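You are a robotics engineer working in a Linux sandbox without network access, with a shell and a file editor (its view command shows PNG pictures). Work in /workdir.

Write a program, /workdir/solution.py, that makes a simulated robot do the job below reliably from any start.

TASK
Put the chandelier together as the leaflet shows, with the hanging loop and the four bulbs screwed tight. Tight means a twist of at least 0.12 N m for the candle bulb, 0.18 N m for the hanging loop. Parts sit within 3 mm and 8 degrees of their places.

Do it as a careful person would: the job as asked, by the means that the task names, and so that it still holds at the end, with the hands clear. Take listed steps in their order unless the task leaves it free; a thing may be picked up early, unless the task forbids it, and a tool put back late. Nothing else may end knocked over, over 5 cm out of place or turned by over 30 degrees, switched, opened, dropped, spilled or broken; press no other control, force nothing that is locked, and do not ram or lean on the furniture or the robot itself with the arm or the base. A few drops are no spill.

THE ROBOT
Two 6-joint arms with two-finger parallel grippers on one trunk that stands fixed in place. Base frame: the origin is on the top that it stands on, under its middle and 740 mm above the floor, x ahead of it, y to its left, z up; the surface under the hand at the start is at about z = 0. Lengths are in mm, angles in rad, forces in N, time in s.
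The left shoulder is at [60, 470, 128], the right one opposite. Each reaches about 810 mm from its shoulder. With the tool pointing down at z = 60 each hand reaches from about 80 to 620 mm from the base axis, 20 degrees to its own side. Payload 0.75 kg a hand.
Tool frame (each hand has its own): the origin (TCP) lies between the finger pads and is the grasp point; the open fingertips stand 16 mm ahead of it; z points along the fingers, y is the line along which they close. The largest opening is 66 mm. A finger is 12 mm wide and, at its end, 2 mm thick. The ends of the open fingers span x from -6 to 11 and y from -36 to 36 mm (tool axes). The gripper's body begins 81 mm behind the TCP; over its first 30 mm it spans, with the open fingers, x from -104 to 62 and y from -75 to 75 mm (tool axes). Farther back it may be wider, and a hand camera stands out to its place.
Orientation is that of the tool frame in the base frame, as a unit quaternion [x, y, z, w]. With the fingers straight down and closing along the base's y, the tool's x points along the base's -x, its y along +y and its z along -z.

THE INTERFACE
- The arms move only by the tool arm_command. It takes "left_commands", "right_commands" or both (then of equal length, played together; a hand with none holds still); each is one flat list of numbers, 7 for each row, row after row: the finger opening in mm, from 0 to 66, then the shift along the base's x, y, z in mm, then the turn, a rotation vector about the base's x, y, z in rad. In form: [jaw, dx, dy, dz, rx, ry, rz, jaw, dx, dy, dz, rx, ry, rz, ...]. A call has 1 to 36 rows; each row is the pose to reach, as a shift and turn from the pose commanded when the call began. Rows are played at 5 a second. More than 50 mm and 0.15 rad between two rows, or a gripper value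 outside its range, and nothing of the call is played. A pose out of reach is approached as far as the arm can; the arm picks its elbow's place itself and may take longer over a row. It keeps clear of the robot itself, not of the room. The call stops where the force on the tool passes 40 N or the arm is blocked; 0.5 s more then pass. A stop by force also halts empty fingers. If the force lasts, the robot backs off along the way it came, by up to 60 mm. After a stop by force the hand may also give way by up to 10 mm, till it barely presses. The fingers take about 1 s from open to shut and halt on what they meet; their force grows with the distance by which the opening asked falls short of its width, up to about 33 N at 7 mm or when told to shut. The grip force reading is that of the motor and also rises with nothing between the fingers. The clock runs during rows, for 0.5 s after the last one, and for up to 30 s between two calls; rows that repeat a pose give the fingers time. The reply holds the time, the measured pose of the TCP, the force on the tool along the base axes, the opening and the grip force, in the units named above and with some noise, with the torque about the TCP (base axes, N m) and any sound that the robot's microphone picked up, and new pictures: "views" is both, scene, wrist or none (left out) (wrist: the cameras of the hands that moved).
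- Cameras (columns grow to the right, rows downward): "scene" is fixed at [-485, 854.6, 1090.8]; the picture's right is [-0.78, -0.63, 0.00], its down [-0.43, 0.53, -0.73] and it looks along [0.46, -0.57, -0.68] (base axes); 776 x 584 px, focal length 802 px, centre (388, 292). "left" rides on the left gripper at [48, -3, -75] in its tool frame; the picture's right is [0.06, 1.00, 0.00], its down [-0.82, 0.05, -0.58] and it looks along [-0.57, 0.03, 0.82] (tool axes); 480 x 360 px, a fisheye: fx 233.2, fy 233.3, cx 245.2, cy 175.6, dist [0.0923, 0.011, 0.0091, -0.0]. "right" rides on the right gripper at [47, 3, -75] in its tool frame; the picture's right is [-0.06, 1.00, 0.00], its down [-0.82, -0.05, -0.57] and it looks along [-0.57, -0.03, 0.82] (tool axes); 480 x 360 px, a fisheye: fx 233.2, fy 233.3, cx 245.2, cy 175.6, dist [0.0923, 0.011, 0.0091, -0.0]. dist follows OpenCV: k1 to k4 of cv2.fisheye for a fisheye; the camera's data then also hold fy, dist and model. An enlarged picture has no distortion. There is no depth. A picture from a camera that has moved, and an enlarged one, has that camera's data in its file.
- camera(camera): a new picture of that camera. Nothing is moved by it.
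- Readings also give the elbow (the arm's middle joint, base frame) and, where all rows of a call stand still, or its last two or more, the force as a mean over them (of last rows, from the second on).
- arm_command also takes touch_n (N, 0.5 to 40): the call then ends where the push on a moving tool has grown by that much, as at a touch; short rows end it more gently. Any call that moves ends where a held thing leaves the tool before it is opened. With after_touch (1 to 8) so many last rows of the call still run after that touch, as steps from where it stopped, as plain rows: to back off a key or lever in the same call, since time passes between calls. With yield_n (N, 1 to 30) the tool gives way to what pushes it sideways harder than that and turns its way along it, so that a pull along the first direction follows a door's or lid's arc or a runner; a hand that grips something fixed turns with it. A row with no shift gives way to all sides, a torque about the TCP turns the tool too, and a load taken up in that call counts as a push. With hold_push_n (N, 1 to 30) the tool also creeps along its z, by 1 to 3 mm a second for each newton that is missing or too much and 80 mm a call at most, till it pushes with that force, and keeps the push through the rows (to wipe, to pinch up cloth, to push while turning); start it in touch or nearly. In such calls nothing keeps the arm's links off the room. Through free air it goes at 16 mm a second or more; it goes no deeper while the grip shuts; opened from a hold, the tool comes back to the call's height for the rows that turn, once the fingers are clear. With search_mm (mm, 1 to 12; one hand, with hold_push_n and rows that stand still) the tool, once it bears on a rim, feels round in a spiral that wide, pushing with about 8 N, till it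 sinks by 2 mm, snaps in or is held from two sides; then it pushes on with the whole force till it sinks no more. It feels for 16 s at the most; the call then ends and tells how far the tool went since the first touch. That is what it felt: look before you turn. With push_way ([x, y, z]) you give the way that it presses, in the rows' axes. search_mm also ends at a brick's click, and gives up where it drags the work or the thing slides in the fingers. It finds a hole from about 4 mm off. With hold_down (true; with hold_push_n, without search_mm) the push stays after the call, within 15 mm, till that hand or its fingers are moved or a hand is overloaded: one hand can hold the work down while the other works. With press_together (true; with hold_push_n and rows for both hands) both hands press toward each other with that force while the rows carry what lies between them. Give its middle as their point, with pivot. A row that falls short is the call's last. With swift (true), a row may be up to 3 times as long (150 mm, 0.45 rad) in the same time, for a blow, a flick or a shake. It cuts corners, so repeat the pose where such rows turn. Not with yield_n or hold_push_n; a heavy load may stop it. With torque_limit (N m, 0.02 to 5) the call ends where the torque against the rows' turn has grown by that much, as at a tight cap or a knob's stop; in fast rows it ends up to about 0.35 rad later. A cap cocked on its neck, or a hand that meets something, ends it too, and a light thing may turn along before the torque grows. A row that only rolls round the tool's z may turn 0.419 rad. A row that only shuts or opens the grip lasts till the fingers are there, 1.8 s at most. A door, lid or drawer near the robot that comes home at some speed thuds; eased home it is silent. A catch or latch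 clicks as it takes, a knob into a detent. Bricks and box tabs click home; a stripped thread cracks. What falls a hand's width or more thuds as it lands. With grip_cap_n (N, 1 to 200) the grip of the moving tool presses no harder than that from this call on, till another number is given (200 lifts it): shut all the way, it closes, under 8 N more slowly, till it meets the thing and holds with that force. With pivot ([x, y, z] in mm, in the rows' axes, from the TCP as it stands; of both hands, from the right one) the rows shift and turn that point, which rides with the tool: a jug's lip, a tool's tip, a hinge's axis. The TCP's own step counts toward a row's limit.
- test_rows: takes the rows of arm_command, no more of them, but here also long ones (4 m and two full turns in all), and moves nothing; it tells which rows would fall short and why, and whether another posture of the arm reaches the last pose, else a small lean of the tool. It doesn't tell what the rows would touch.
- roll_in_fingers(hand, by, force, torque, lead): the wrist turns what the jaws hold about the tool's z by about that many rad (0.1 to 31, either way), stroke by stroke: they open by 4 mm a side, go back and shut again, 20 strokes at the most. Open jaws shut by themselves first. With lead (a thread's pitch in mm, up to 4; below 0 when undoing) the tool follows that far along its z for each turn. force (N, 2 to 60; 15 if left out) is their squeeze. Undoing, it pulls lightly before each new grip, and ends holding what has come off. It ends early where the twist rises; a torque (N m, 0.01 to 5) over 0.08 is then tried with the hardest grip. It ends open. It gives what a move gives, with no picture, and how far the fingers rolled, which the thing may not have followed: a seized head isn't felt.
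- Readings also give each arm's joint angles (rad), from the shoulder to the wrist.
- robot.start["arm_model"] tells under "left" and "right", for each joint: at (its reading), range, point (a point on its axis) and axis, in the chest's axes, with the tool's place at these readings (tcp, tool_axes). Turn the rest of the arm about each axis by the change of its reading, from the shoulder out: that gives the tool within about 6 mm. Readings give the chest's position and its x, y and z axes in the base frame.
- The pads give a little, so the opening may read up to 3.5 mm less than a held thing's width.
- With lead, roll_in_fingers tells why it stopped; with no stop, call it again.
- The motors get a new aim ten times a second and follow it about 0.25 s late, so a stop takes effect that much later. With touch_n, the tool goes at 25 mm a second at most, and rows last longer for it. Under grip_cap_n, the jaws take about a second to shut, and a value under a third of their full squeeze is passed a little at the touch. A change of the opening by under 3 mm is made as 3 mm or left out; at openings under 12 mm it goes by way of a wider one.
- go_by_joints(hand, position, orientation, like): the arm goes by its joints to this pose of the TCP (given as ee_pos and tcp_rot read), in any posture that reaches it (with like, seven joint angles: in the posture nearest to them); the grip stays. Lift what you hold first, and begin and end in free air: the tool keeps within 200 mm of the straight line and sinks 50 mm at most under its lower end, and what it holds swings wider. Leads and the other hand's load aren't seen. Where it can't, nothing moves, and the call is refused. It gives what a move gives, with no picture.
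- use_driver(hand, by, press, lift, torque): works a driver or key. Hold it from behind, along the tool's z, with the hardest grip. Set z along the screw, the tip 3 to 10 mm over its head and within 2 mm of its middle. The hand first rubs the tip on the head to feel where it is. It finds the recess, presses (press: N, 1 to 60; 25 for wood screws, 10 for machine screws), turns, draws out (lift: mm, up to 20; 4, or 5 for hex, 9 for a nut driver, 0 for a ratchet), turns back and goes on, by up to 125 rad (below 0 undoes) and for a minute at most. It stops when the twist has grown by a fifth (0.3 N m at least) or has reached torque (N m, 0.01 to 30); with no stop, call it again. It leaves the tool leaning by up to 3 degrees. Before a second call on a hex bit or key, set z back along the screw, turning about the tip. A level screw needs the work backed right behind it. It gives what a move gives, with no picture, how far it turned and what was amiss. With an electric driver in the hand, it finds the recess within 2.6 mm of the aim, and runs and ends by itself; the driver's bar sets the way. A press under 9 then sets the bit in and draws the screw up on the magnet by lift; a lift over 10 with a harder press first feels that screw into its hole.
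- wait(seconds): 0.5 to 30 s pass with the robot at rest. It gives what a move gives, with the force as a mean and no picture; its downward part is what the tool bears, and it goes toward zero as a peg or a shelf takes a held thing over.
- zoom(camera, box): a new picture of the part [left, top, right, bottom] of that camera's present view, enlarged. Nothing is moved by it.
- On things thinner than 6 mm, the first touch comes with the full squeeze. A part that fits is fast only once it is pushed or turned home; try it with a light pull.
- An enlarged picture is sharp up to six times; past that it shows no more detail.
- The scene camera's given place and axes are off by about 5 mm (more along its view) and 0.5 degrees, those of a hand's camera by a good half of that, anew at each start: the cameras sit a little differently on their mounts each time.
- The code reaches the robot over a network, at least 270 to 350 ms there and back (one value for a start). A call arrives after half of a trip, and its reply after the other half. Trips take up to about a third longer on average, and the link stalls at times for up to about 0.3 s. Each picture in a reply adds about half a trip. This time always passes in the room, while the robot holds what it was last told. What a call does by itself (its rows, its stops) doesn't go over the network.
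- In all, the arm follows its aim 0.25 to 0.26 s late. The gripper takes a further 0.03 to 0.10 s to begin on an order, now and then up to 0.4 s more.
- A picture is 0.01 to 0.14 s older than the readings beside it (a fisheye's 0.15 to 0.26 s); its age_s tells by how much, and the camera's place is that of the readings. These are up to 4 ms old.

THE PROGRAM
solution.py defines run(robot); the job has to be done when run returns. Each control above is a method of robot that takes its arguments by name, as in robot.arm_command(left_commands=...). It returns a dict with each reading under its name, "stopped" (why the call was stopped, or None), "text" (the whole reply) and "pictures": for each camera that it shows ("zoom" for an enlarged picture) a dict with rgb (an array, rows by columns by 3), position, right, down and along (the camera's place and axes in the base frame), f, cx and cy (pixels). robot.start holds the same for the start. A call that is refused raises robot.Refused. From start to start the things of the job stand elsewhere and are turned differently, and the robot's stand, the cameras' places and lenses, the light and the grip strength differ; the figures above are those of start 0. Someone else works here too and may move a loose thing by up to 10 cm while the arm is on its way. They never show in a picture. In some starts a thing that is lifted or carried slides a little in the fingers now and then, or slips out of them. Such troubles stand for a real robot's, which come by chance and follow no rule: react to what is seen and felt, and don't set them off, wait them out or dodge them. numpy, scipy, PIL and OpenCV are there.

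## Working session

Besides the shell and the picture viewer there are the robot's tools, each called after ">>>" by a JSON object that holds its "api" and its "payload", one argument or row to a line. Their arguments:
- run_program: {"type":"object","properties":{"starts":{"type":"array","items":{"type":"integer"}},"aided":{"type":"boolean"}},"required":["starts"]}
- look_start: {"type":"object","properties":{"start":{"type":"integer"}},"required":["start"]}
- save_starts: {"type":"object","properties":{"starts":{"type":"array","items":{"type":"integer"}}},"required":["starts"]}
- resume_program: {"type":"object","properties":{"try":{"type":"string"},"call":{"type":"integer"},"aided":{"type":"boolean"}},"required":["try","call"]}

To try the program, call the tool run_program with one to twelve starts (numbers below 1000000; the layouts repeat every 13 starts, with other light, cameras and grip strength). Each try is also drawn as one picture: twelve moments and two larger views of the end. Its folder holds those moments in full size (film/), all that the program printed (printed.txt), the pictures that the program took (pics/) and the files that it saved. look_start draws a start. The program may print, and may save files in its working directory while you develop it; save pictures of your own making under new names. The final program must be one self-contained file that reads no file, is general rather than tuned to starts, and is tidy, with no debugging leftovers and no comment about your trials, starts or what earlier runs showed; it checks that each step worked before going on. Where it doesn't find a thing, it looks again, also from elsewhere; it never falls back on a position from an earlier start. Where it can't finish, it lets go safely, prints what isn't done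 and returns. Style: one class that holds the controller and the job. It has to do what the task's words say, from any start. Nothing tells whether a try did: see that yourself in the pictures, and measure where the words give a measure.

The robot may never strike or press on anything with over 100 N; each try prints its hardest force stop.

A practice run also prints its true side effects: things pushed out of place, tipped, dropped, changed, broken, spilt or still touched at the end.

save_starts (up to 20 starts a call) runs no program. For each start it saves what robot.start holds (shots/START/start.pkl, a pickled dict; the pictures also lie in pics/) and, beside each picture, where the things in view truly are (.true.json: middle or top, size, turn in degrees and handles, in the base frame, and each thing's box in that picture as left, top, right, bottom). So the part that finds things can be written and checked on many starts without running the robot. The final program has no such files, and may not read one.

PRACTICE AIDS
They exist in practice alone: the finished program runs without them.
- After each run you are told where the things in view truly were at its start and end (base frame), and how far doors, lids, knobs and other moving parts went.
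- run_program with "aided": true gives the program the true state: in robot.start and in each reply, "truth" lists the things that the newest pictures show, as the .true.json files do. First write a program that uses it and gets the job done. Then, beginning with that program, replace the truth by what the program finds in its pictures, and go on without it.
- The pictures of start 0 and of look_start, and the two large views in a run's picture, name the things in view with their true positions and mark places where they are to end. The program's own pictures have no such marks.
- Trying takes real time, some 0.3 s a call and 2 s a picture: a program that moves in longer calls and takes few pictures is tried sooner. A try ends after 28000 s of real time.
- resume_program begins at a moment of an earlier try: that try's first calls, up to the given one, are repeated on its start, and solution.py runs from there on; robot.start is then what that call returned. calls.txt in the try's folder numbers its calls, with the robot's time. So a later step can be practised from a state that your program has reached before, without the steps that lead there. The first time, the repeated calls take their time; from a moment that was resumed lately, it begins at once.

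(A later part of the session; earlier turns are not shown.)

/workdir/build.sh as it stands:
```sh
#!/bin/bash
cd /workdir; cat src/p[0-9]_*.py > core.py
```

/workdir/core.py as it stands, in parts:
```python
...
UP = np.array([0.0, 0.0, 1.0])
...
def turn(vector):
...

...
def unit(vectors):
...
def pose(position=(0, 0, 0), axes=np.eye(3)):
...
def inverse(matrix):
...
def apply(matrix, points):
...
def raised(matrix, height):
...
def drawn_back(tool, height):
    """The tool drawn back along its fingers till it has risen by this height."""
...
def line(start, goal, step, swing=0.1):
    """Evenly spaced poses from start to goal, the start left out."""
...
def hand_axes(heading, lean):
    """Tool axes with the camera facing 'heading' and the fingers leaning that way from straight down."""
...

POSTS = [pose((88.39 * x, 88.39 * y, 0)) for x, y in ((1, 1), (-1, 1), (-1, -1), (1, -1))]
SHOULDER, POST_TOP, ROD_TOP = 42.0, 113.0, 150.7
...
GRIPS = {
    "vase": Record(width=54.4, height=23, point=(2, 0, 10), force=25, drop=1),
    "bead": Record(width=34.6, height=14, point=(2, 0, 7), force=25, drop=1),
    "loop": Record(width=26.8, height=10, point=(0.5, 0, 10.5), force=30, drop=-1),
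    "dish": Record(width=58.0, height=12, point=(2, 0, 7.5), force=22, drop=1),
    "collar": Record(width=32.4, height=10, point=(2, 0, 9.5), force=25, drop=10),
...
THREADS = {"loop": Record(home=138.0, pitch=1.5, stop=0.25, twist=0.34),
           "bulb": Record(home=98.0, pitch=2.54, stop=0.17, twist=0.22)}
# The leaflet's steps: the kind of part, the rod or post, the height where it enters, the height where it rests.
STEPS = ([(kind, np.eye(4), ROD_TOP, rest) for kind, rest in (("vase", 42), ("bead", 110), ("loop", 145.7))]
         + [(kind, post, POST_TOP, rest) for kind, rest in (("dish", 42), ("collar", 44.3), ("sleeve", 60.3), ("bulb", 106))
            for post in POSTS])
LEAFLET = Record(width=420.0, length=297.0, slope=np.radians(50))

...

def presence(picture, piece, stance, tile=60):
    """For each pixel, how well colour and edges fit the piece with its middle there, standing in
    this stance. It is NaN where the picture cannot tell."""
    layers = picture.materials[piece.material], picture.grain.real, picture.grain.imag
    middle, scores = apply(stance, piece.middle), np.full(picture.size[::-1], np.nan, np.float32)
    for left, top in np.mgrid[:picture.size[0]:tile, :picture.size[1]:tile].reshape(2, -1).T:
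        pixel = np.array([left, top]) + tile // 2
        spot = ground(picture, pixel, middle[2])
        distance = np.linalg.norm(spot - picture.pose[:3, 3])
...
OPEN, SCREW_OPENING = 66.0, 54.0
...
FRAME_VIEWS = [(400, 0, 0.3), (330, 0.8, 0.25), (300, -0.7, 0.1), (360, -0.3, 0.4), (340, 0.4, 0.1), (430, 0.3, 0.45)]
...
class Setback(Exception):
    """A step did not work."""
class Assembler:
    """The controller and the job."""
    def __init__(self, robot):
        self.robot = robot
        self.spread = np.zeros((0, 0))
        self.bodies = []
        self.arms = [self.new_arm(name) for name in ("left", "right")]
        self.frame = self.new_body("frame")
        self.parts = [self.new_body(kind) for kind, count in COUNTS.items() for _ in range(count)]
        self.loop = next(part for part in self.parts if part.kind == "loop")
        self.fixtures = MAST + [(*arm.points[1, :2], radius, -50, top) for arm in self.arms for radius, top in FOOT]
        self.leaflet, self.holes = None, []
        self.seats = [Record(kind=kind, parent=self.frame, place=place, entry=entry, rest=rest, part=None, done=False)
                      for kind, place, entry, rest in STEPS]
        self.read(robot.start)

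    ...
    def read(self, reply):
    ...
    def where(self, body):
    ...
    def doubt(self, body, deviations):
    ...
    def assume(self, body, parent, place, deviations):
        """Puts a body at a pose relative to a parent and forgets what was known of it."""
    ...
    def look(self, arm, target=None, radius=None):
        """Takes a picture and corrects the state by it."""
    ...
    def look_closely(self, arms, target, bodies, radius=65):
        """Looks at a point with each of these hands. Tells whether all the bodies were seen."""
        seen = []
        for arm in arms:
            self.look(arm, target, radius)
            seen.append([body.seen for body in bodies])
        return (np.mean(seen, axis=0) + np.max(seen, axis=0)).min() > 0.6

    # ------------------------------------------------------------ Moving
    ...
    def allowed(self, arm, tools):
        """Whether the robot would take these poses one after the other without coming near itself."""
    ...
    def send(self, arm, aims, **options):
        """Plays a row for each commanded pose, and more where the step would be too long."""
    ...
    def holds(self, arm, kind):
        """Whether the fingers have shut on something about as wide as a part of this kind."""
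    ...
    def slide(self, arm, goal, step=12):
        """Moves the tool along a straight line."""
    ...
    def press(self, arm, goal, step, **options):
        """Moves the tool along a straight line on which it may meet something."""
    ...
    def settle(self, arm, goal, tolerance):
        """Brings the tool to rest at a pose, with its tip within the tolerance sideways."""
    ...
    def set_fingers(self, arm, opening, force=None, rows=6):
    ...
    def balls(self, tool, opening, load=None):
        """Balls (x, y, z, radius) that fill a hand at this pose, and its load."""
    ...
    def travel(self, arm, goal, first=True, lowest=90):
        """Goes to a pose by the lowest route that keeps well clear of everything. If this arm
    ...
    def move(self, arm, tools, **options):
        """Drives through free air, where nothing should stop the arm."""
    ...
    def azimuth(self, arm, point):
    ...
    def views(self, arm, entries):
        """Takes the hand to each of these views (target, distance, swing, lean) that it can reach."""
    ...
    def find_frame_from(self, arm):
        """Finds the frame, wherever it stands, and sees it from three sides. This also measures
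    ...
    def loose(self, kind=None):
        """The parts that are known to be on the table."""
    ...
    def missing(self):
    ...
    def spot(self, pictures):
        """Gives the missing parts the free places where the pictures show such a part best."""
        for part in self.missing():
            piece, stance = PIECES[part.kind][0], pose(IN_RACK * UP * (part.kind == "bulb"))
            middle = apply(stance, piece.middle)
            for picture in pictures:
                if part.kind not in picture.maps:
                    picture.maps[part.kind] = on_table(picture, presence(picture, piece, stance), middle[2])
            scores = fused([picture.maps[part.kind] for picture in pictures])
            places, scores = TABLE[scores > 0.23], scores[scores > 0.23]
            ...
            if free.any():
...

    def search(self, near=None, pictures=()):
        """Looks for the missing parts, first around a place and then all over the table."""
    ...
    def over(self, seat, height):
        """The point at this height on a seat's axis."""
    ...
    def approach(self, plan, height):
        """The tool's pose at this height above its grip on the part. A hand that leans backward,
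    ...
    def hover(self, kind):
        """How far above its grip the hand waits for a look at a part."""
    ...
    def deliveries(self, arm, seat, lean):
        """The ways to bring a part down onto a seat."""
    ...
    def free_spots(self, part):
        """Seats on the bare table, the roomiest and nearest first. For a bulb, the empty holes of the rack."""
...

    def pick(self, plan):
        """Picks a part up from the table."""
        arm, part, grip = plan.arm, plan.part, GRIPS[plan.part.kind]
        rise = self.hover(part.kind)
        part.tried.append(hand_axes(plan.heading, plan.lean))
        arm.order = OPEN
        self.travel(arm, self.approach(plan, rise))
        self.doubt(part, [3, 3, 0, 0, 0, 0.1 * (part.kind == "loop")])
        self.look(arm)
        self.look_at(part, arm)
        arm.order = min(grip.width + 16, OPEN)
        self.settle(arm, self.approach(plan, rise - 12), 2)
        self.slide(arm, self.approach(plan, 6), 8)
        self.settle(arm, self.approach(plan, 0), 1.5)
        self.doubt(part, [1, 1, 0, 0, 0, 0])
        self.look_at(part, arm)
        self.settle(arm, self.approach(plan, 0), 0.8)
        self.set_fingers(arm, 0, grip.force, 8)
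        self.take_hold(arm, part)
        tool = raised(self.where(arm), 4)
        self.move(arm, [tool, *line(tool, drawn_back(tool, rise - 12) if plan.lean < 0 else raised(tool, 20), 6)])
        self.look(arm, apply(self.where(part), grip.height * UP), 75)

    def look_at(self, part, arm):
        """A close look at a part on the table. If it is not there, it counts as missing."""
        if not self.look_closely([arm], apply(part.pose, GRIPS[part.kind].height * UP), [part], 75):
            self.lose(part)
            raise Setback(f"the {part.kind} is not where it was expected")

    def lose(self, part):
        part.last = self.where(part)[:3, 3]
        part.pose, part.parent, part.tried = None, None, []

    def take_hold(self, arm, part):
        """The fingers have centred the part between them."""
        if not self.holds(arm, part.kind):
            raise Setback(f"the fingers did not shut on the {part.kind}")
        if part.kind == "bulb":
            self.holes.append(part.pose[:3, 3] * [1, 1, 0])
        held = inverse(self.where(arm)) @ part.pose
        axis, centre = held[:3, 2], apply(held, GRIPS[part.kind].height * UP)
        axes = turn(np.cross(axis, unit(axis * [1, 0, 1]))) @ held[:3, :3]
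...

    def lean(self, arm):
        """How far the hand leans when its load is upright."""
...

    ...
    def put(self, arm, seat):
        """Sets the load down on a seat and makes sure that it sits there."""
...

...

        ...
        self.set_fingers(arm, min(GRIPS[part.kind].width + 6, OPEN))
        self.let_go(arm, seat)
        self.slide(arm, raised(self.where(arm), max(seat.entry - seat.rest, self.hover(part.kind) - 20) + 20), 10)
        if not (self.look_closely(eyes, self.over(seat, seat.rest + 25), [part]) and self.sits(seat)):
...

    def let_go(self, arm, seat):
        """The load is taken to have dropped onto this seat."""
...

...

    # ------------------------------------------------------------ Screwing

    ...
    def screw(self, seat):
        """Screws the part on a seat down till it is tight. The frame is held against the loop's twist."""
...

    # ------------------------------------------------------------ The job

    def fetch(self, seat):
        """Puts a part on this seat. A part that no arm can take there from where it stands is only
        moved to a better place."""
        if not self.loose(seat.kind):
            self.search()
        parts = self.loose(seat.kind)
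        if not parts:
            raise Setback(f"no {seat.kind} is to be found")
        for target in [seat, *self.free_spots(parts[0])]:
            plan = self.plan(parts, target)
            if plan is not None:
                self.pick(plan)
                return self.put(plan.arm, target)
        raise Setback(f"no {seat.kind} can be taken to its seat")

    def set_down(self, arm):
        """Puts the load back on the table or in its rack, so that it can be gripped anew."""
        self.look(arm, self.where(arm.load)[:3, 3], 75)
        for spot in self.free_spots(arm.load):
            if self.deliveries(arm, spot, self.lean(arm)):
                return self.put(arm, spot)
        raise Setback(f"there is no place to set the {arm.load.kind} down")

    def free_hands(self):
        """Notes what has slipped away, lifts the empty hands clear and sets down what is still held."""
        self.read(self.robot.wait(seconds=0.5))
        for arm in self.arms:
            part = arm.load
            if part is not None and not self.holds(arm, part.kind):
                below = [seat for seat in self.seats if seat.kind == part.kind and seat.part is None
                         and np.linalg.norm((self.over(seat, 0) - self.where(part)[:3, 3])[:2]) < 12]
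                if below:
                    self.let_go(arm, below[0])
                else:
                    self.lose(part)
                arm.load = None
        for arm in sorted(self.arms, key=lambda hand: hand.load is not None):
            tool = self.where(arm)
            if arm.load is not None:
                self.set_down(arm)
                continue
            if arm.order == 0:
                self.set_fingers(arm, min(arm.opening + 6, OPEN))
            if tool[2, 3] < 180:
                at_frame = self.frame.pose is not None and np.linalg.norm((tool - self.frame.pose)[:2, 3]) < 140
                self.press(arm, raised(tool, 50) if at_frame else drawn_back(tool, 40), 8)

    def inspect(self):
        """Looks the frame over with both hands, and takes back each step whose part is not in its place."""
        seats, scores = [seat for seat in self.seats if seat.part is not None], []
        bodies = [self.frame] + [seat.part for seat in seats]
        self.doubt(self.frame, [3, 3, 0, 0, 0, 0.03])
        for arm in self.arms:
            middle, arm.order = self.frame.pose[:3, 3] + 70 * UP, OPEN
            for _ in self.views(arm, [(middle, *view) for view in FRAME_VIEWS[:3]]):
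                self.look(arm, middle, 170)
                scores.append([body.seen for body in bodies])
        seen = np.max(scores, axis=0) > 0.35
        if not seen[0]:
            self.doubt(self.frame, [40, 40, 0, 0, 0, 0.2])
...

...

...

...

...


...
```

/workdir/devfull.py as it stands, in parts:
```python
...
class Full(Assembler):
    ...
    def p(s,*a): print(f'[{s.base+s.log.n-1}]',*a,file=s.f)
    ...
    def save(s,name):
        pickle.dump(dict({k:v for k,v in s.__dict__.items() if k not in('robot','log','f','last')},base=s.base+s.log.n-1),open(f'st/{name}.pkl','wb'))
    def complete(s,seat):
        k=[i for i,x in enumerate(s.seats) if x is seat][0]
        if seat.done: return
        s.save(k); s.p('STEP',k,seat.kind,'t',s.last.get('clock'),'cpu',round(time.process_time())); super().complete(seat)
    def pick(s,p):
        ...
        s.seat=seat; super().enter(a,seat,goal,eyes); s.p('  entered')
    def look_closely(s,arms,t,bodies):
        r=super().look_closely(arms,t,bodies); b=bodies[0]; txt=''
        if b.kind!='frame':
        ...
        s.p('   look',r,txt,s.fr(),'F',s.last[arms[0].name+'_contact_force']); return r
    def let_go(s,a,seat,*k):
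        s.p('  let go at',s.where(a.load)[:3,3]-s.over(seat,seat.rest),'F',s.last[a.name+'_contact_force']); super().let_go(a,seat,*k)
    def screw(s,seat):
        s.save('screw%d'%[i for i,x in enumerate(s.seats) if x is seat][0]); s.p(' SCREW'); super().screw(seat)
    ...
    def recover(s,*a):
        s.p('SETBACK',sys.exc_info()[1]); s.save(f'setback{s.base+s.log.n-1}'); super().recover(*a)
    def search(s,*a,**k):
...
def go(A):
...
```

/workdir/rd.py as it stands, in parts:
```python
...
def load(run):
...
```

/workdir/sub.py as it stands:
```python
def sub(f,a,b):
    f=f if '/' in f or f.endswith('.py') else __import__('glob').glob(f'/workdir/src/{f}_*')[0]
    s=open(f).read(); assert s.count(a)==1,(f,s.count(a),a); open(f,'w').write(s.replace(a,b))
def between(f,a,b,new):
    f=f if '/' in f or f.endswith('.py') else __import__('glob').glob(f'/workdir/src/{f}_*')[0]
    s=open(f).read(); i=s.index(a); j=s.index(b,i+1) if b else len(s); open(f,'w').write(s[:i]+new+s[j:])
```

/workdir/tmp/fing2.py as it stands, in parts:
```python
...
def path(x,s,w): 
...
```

```bash
cd /workdir && cp -r src tmp/src_bak4 && cat > tmp/ed1.py <<'E'
import sys; sys.path.insert(0,'/workdir')
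from sub import *
between('p2','STEPS = (','LEAFLET =','''STEPS = ([(kind, ROD, ROD_TOP, rest) for kind, rest in (("vase", 42), ("bead", 110), ("loop", 145.7))]
         + [(kind, post, POST_TOP, rest) for kind, rest in (("dish", 42.3), ("collar", 45), ("sleeve", 61), ("bulb", 106.3))
            for post in POSTS])
''')
sub('p2','POSTS = [pose((88.39 * x, 88.39 * y, 0))','ROD, POSTS = pose(), [pose((88.39 * x, 88.39 * y, 0))')
sub('p5','''        self.seats = [Record(kind=kind, parent=self.frame, place=place, entry=entry, rest=rest, part=None, done=False)
                      for kind, place, entry, rest in STEPS]''','''        self.seats = [Record(kind=kind, parent=self.frame, place=place, entry=entry, rest=rest,
                             part=None, done=False, attempts=0) for kind, place, entry, rest in STEPS]''')
between('p8','    def pick(self, plan):','    def lean(self, arm):','''    def pick(self, plan):
        """Picks a part up from the table, or from a seat on which it sits badly."""
        arm, part, grip = plan.arm, plan.part, GRIPS[plan.part.kind]
        rise, slant = self.hover(part.kind), plan.lean < 0 and part.parent is None
        part.tried.append(hand_axes(plan.heading, plan.lean))
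        arm.order = OPEN
        self.travel(arm, self.approach(plan, rise))
        self.doubt(part, [3, 3, 0, 0, 0, 0.1 * (part.kind == "loop")])
        self.look(arm)
        self.look_at(part, arm)
        arm.order = min(grip.width + 16, OPEN)
        self.settle(arm, self.approach(plan, rise - 12), 2)
        self.slide(arm, self.approach(plan, 6), 8)
        self.settle(arm, self.approach(plan, 0), 1.5)
        self.doubt(part, [1, 1, 0, 0, 0, 0])
        self.look_at(part, arm)
        self.settle(arm, self.approach(plan, 0), 0.8)
        self.set_fingers(arm, 0, grip.force, 8)
        self.take_hold(arm, part)
        tool = raised(self.where(arm), 4)
        self.move(arm, [tool, *line(tool, drawn_back(tool, rise - 12) if slant else raised(tool, 20), 6)])
        self.look(arm, apply(self.where(part), grip.height * UP), 75)

    def look_at(self, part, arm):
        """A close look at a part that is to be gripped. If it is not there, it counts as missing."""
        if not self.look_closely([arm], apply(self.where(part), GRIPS[part.kind].height * UP), [part], 75):
            self.lose(part)
            raise Setback(f"the {part.kind} is not where it was expected")

    def unseat(self, part):
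        for seat in self.seats:
            if seat.part is part:
                seat.part, seat.done = None, False

    def lose(self, part):
        self.unseat(part)
        part.last = self.where(part)
        part.pose, part.parent, part.tried = None, None, []

    def take_hold(self, arm, part):
        """The fingers have centred the part between them."""
        if not self.holds(arm, part.kind):
            raise Setback(f"the fingers did not shut on the {part.kind}")
        self.unseat(part)
        held = inverse(self.where(arm)) @ self.where(part)
        axis, centre = held[:3, 2], apply(held, GRIPS[part.kind].height * UP)
        axes = turn(np.cross(axis, unit(axis * [1, 0, 1]))) @ held[:3, :3]
        held = pose(centre * [1, 0, 1] - GRIPS[part.kind].height * axes[:, 2], axes)
        self.assume(part, arm, held, [1.5, 0.6, 1.5, 0.015, 0.04, 0.03 * (part.kind == "loop")])
        arm.load = part

''')
sub('p8','''        if not self.holds(arm, part.kind):
            raise Setback(f"the fingers did not shut on the {part.kind}")
        self.unseat(part)
''','''        if not self.holds(arm, part.kind):
            raise Setback(f"the fingers did not shut on the {part.kind}")
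        if part.kind == "bulb":
            self.holes.append(self.where(part)[:3, 3] * [1, 1, 0])
        self.unseat(part)
''')
between('p8','        self.let_go(arm, seat)\n','    # ------------------------------------------------------------ Screwing','''        arm.load = None
        self.leave(part, self.where(part), seat)
        self.slide(arm, raised(self.where(arm), max(seat.entry - seat.rest, self.hover(part.kind) - 20) + 20), 10)
        if not (self.look_closely(eyes, self.over(seat, seat.rest + 25), [part]) and self.sits(seat)):
            raise Setback(f"the {part.kind} does not sit as it should")

    def leave(self, part, start, seat):
        """A part is taken to have dropped from this pose onto a seat."""
        start = inverse(self.where(seat.parent)) @ start
        place = pose(apply(seat.place, seat.rest * UP), turn(np.arctan2(start[1, 0], start[0, 0]) * UP))
        self.assume(part, seat.parent, place, [1, 1, 2, 0.02, 0.02, 0.05 * (part.kind == "loop")])
        self.doubt(self.frame, [1, 1, 0, 0, 0, 0.01])
        seat.part, part.tried = part, []

    def sits(self, seat):
        """Whether the part on a seat is within 3 mm and 8 degrees of its place. One that is still to
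        be screwed down, or that stands on the table, only has to be there."""
        if seat.parent is None or seat.kind in THREADS and not seat.done:
            return True
        place = inverse(seat.place) @ seat.part.pose
        height = THREADS[seat.kind].home if seat.kind in THREADS else seat.rest
        return np.linalg.norm(place[:3, 3] - height * UP) < 3 and place[2, 2] > np.cos(np.radians(8))

''')
open('/workdir/src/p9_job.py','w').write('''    # ------------------------------------------------------------ The job

    def fetch(self, seat):
        """Puts a part on this seat. A part that no arm can take there from where it stands is only
        moved to a better place."""
        if seat.part is None and not self.loose(seat.kind):
            self.search()
        parts = self.loose(seat.kind) if seat.part is None else [seat.part]
        if not parts:
            raise Setback(f"no {seat.kind} is to be found")
        for target in [seat, *self.free_spots(parts[0])]:
            plan = self.plan(parts, target)
            if plan is not None:
                self.pick(plan)
                return self.put(plan.arm, target)
        raise Setback(f"no {seat.kind} can be taken to its seat")

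    def complete(self, seat):
        """Does one step of the leaflet. After the last one it looks the result over."""
        if seat.part is None or not self.sits(seat):
            self.fetch(seat)
        if seat.part is not None and seat.kind in THREADS:
            self.screw(seat)
        seat.done = seat.part is not None
        if not self.to_do():
            self.inspect()

    def to_do(self):
        return [seat for seat in self.seats if not seat.done]

    def inspect(self):
        """Looks the frame over with both hands. A part that is not seen on its seat counts as
        missing, unless another one sits above it; a screwed one that is not home has to be screwed on."""
        seats = [seat for seat in self.seats[::-1] if seat.part is not None]
        bodies, scores = [self.frame] + [seat.part for seat in seats], []
        self.doubt(self.frame, [3, 3, 0, 0, 0, 0.03])
        for arm in self.arms:
            middle, arm.order = self.frame.pose[:3, 3] + 70 * UP, OPEN
            for _ in self.views(arm, [(middle, *view) for view in FRAME_VIEWS[:3]]):
                self.look(arm, middle, 170)
                scores.append([body.seen for body in bodies])
        if not scores or not shown(scores)[0]:
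            self.doubt(self.frame, [40, 40, 0, 0, 0, 0.2])
            self.find_frame_from(self.arms[0])
            raise Setback("the frame has been moved")
        for seat, there in zip(seats, shown(scores)[1:]):
            if not there and not any(upper.part is not None and upper.place is seat.place and upper.rest > seat.rest
                                     for upper in seats):
                self.lose(seat.part)
            elif seat.kind in THREADS:
                seat.done &= self.sits(seat)

    def set_down(self, arm):
        """Puts the load back on the table or in its rack, so that it can be gripped anew. One that
        cannot be stood upright is laid down as it is held."""
        part = arm.load
        self.look(arm, self.where(part)[:3, 3], 75)
        spots = self.free_spots(part)
        for spot in spots:
            if self.deliveries(arm, spot, self.lean(arm)):
                return self.put(arm, spot)
        for spot in spots:
            tool = pose(self.over(spot, 100), hand_axes(self.azimuth(arm, self.over(spot, 0)), 0))
            if self.allowed(arm, [tool]):
                self.travel(arm, tool)
                self.press(arm, raised(tool, -self.balls(tool, arm.opening, part)[:, 2].min()), 5, touch_n=18)
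                self.set_fingers(arm, OPEN)
                self.lose(part)
                arm.load = None
                return self.slide(arm, tool)
        raise Setback(f"there is no place to set the {part.kind} down")

    def free_hands(self):
        """Notes what has slipped away, lifts the empty hands clear and sets down what is still held."""
        self.read(self.robot.wait(seconds=0.5))
        for arm in self.arms:
            if arm.load is not None and not self.holds(arm, arm.load.kind):
                self.lose(arm.load)
                arm.load = None
        for arm in sorted(self.arms, key=lambda hand: hand.load is not None):
            tool = self.where(arm)
            if arm.load is not None:
                self.set_down(arm)
                continue
            if arm.order == 0:
                self.set_fingers(arm, min(arm.opening + 6, OPEN))
            if tool[2, 3] < 180:
                at_frame = self.frame.pose is not None and np.linalg.norm((tool - self.frame.pose)[:2, 3]) < 140
                self.press(arm, raised(tool, 50) if at_frame else drawn_back(tool, 40), 8)

    def recover(self):
        """After a setback, frees the hands and finds out anew where things are. A part that was
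        lost above its seat may have dropped onto it."""
        self.free_hands()
        lost = [part for part in self.missing() if part.last is not None]
        for part in lost:
            for seat in self.to_do():
                near = np.linalg.norm((self.over(seat, 0) - part.last[:3, 3])[:2]) < 15
                if near and seat.kind == part.kind and seat.part is None:
                    self.leave(part, part.last, seat)
        self.inspect()
        for part in self.parts:
            if part.pose is None and part.last is not None:
                self.search(part.last[:3, 3])

    def attempt(self, action, *arguments, times=1):
        """Tries an action up to so many times, and tells whether it worked."""
        for _ in range(times):
            try:
                action(*arguments)
                return True
            except (Setback, self.robot.Refused) as setback:
                print(f"Setback: {setback}.")
        return False

    def assemble(self):
        """Does the steps in their order and leaves the hands clear."""
        ready = self.attempt(self.survey, times=3)
        while ready and self.to_do() and self.to_do()[0].attempts < 8:
            seat = self.to_do()[0]
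            seat.attempts += 1
            ready = self.attempt(self.complete, seat) or self.attempt(self.recover, times=4)
        self.attempt(self.free_hands, times=2)
        for arm in self.arms:
            self.attempt(self.park, arm, times=2)
        left = [seat.kind for seat in self.to_do()]
        print("Not done: " + ", ".join(left) + "." if left else "The chandelier is put together.")


def run(robot):
    Assembler(robot).assemble()
''')
sub('p9','''        lost = [part for part in self.missing() if part.last is not None]
        for part in lost:
            for seat in self.to_do():
                near = np.linalg.norm((self.over(seat, 0) - part.last[:3, 3])[:2]) < 15
                if near and seat.kind == part.kind and seat.part is None:
                    self.leave(part, part.last, seat)
''','''        for part in self.missing():
            for seat in self.to_do():
                if (part.last is not None and seat.part is None and seat.kind == part.kind
                        and np.linalg.norm((self.over(seat, 0) - part.last[:3, 3])[:2]) < 15):
                    self.leave(part, part.last, seat)
''')
sub('p5','        return (np.mean(seen, axis=0) + np.max(seen, axis=0)).min() > 0.6\n','        return shown(seen).all()\n')
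sub('p3','def presence(picture','''def shown(shares):
    """Whether a thing is there, by the share of its outline that was found in each of some pictures."""
    return np.mean(shares, axis=0) + np.max(shares, axis=0) > 0.6


def presence(picture''')
E
python3 tmp/ed1.py && ./build.sh && python3 -c "import core" && tail -c 300 src/p3*.py | cat -A | tail -3; grep -n "" core.py | sed -n '500,512p'
```

```text
        return cv2.filter2D(white, -1, kernel / (kernel > 0).sum(), borderType=cv2.BORDER_CONSTANT) * (TABLE[..., 0] > 200)$
$
    return best_pose(np.radians(np.arange(-40, 41, 2)), scores_for)$
500:def find_leaflet(pictures):
501:    """The score and pose of the middle of the leaflet's foot, with x pointing away from the reader."""
502:    white = fused([on_table(picture, picture.materials["white"], 0) for picture in pictures]).astype(np.float32)
503:    cells = np.mgrid[-130:131, -130:131].transpose(1, 2, 0) * CELL
504:
505:    def scores_for(heading):
506:        behind, aside = np.moveaxis(cells @ turn(heading * UP)[:2, :2], -1, 0)
507:        depth = np.minimum(behind, LEAFLET.width / 2 - np.abs(aside))
508:        kernel = np.sign(depth) * (np.abs(depth) < 15) * (behind < 60)
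509:        return cv2.filter2D(white, -1, kernel / (kernel > 0).sum(), borderType=cv2.BORDER_CONSTANT) * (TABLE[..., 0] > 200)
510:
511:    return best_pose(np.radians(np.arange(-40, 41, 2)), scores_for)
512:# ---------------------------------------------------------------- The robot
```

```bash
cd /workdir && python3 - <<'E'
import sys; sys.path.insert(0,'/workdir')
from sub import *
f='/workdir/devfull.py'
sub(f,"    def look_closely(s,arms,t,bodies):\n        r=super().look_closely(arms,t,bodies)","    def look_closely(s,arms,t,bodies,*k):\n        r=super().look_closely(arms,t,bodies,*k)")
sub(f,"""    def let_go(s,a,seat,*k):
        s.p('  let go at',s.where(a.load)[:3,3]-s.over(seat,seat.rest),'F',s.last[a.name+'_contact_force']); super().let_go(a,seat,*k)
""","""    def leave(s,part,start,seat):
        s.p('  let go at',start[:3,3]-s.over(seat,seat.rest),'table' if seat.parent is None else ''); super().leave(part,start,seat)
    def attempt(s,action,*a,**k):
        def logged(*a):
            try: action(*a)
            except (Setback,s.robot.Refused) as e: s.p('SETBACK in',action.__name__,':',str(e)[:300]); raise
        return super().attempt(logged,*a,**k)
    def inspect(s):
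        s.p(' inspect'); seats=[x for x in s.seats if x.part is not None]; parts=[x.part for x in seats]; s.sc=[]; look=s.look
        def lk(*a): r=look(*a); s.sc.append([b.seen for b in [s.frame]+parts]); return r
        s.look=lk
        try: super().inspect()
        finally: del s.look
        sc=np.array(s.sc); s.p(' INSPECTED',len(sc),' '.join(f'{b.kind}:{m:.2f}'+('' if b.pose is not None else '(LOST)') for b,m in zip([s.frame]+parts,sc.mean(0)+sc.max(0))),'todo',len(s.to_do()))
        s.p('   places',' '.join(f'{x.kind}{(inverse(x.place)@x.part.pose)[:3,3]}' for x in seats if x.part is not None))
""")
sub(f,"""        s.p('SETBACK',sys.exc_info()[1]); s.save(f'setback{s.base+s.log.n-1}'); super().recover(*a)""","""        s.p(' recover'); s.save(f'setback{s.base+s.log.n-1}'); super().recover(*a)
    def set_down(s,a): s.p(' set down',a.load.kind); super().set_down(a)""")
sub(f,"        if seat.done: return\n        s.save(k);","        if seat.attempts==1: s.save(k)\n        s.k=k;")
sub(f,"not in('robot','log','f','last')","not in('robot','log','f','last','survey','look')")
open(f,'a').write('''
class Faulty(Full):
    """injects faults: {step: kind}"""
    faults={}
    def fault(s,kind):
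        if s.faults.get(getattr(s,'k',None))==kind: del s.faults[s.k]; s.p('FAULT',kind); return True
    def fetch(s,seat):
        if s.fault('phantom'):
            part=s.loose(seat.kind)[0]; s.lose(part); part.last=pose(s.over(seat,130)); raise Setback('phantom')
        super().fetch(seat)
    def enter(s,a,seat,*k):
        if s.fault('enter'): raise Setback('injected before entry')
        if s.fault('dropon'):
            super().enter(a,seat,*k); a.order=min(GRIPS[seat.kind].width+12,66); s.send(a,[a.aim]*6); raise Setback('dropped on seat')
        super().enter(a,seat,*k)
    def sits(s,seat):
        if seat.parent is not None and s.fault('reseat'): s.again=2
        if getattr(s,'again',0): s.again-=1; return False
        return super().sits(seat)
    def wind(s,a):
        if a.order==0 and s.fault('screw'): raise Setback('injected in screw')
        return super().wind(a)
    def regrip(s,a,seat):
        r=super().regrip(a,seat)
        if s.fault('regrip'): raise Setback('injected in regrip')
        return r
''')
E
cat > solution.py <<'E'
import sys; sys.path.insert(0,'/workdir')
from devfull import *
PL=[{0:'enter',1:'phantom',2:'regrip',3:'reseat',4:'phantom',5:'dropon'},
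    {0:'phantom',1:'reseat',2:'enter',3:'enter',4:'dropon',6:'phantom'},
    {0:'reseat',1:'enter',2:'phantom',3:'phantom',4:'enter',5:'phantom'},
    {0:'dropon',1:'dropon',2:'screw',3:'phantom',4:'reseat',5:'enter'}]
PL2=[{7:'phantom',8:'enter',11:'reseat',12:'phantom',15:'enter',16:'regrip',17:'phantom'},
     {7:'enter',8:'phantom',9:'dropon',11:'enter',13:'phantom',15:'phantom',16:'screw'},
     {7:'dropon',10:'phantom',11:'phantom',12:'dropon',15:'dropon',18:'enter'},
     {8:'reseat',9:'phantom',12:'enter',14:'reseat',16:'phantom',17:'enter'}]
def run(robot):
    k=int(os.getcwd().split('start')[-1])%4
    A=Faulty(robot); A.faults={**PL[k],**PL2[k]}; go(A)
E
python3 -c "import solution"
```

```text
(no output)
```

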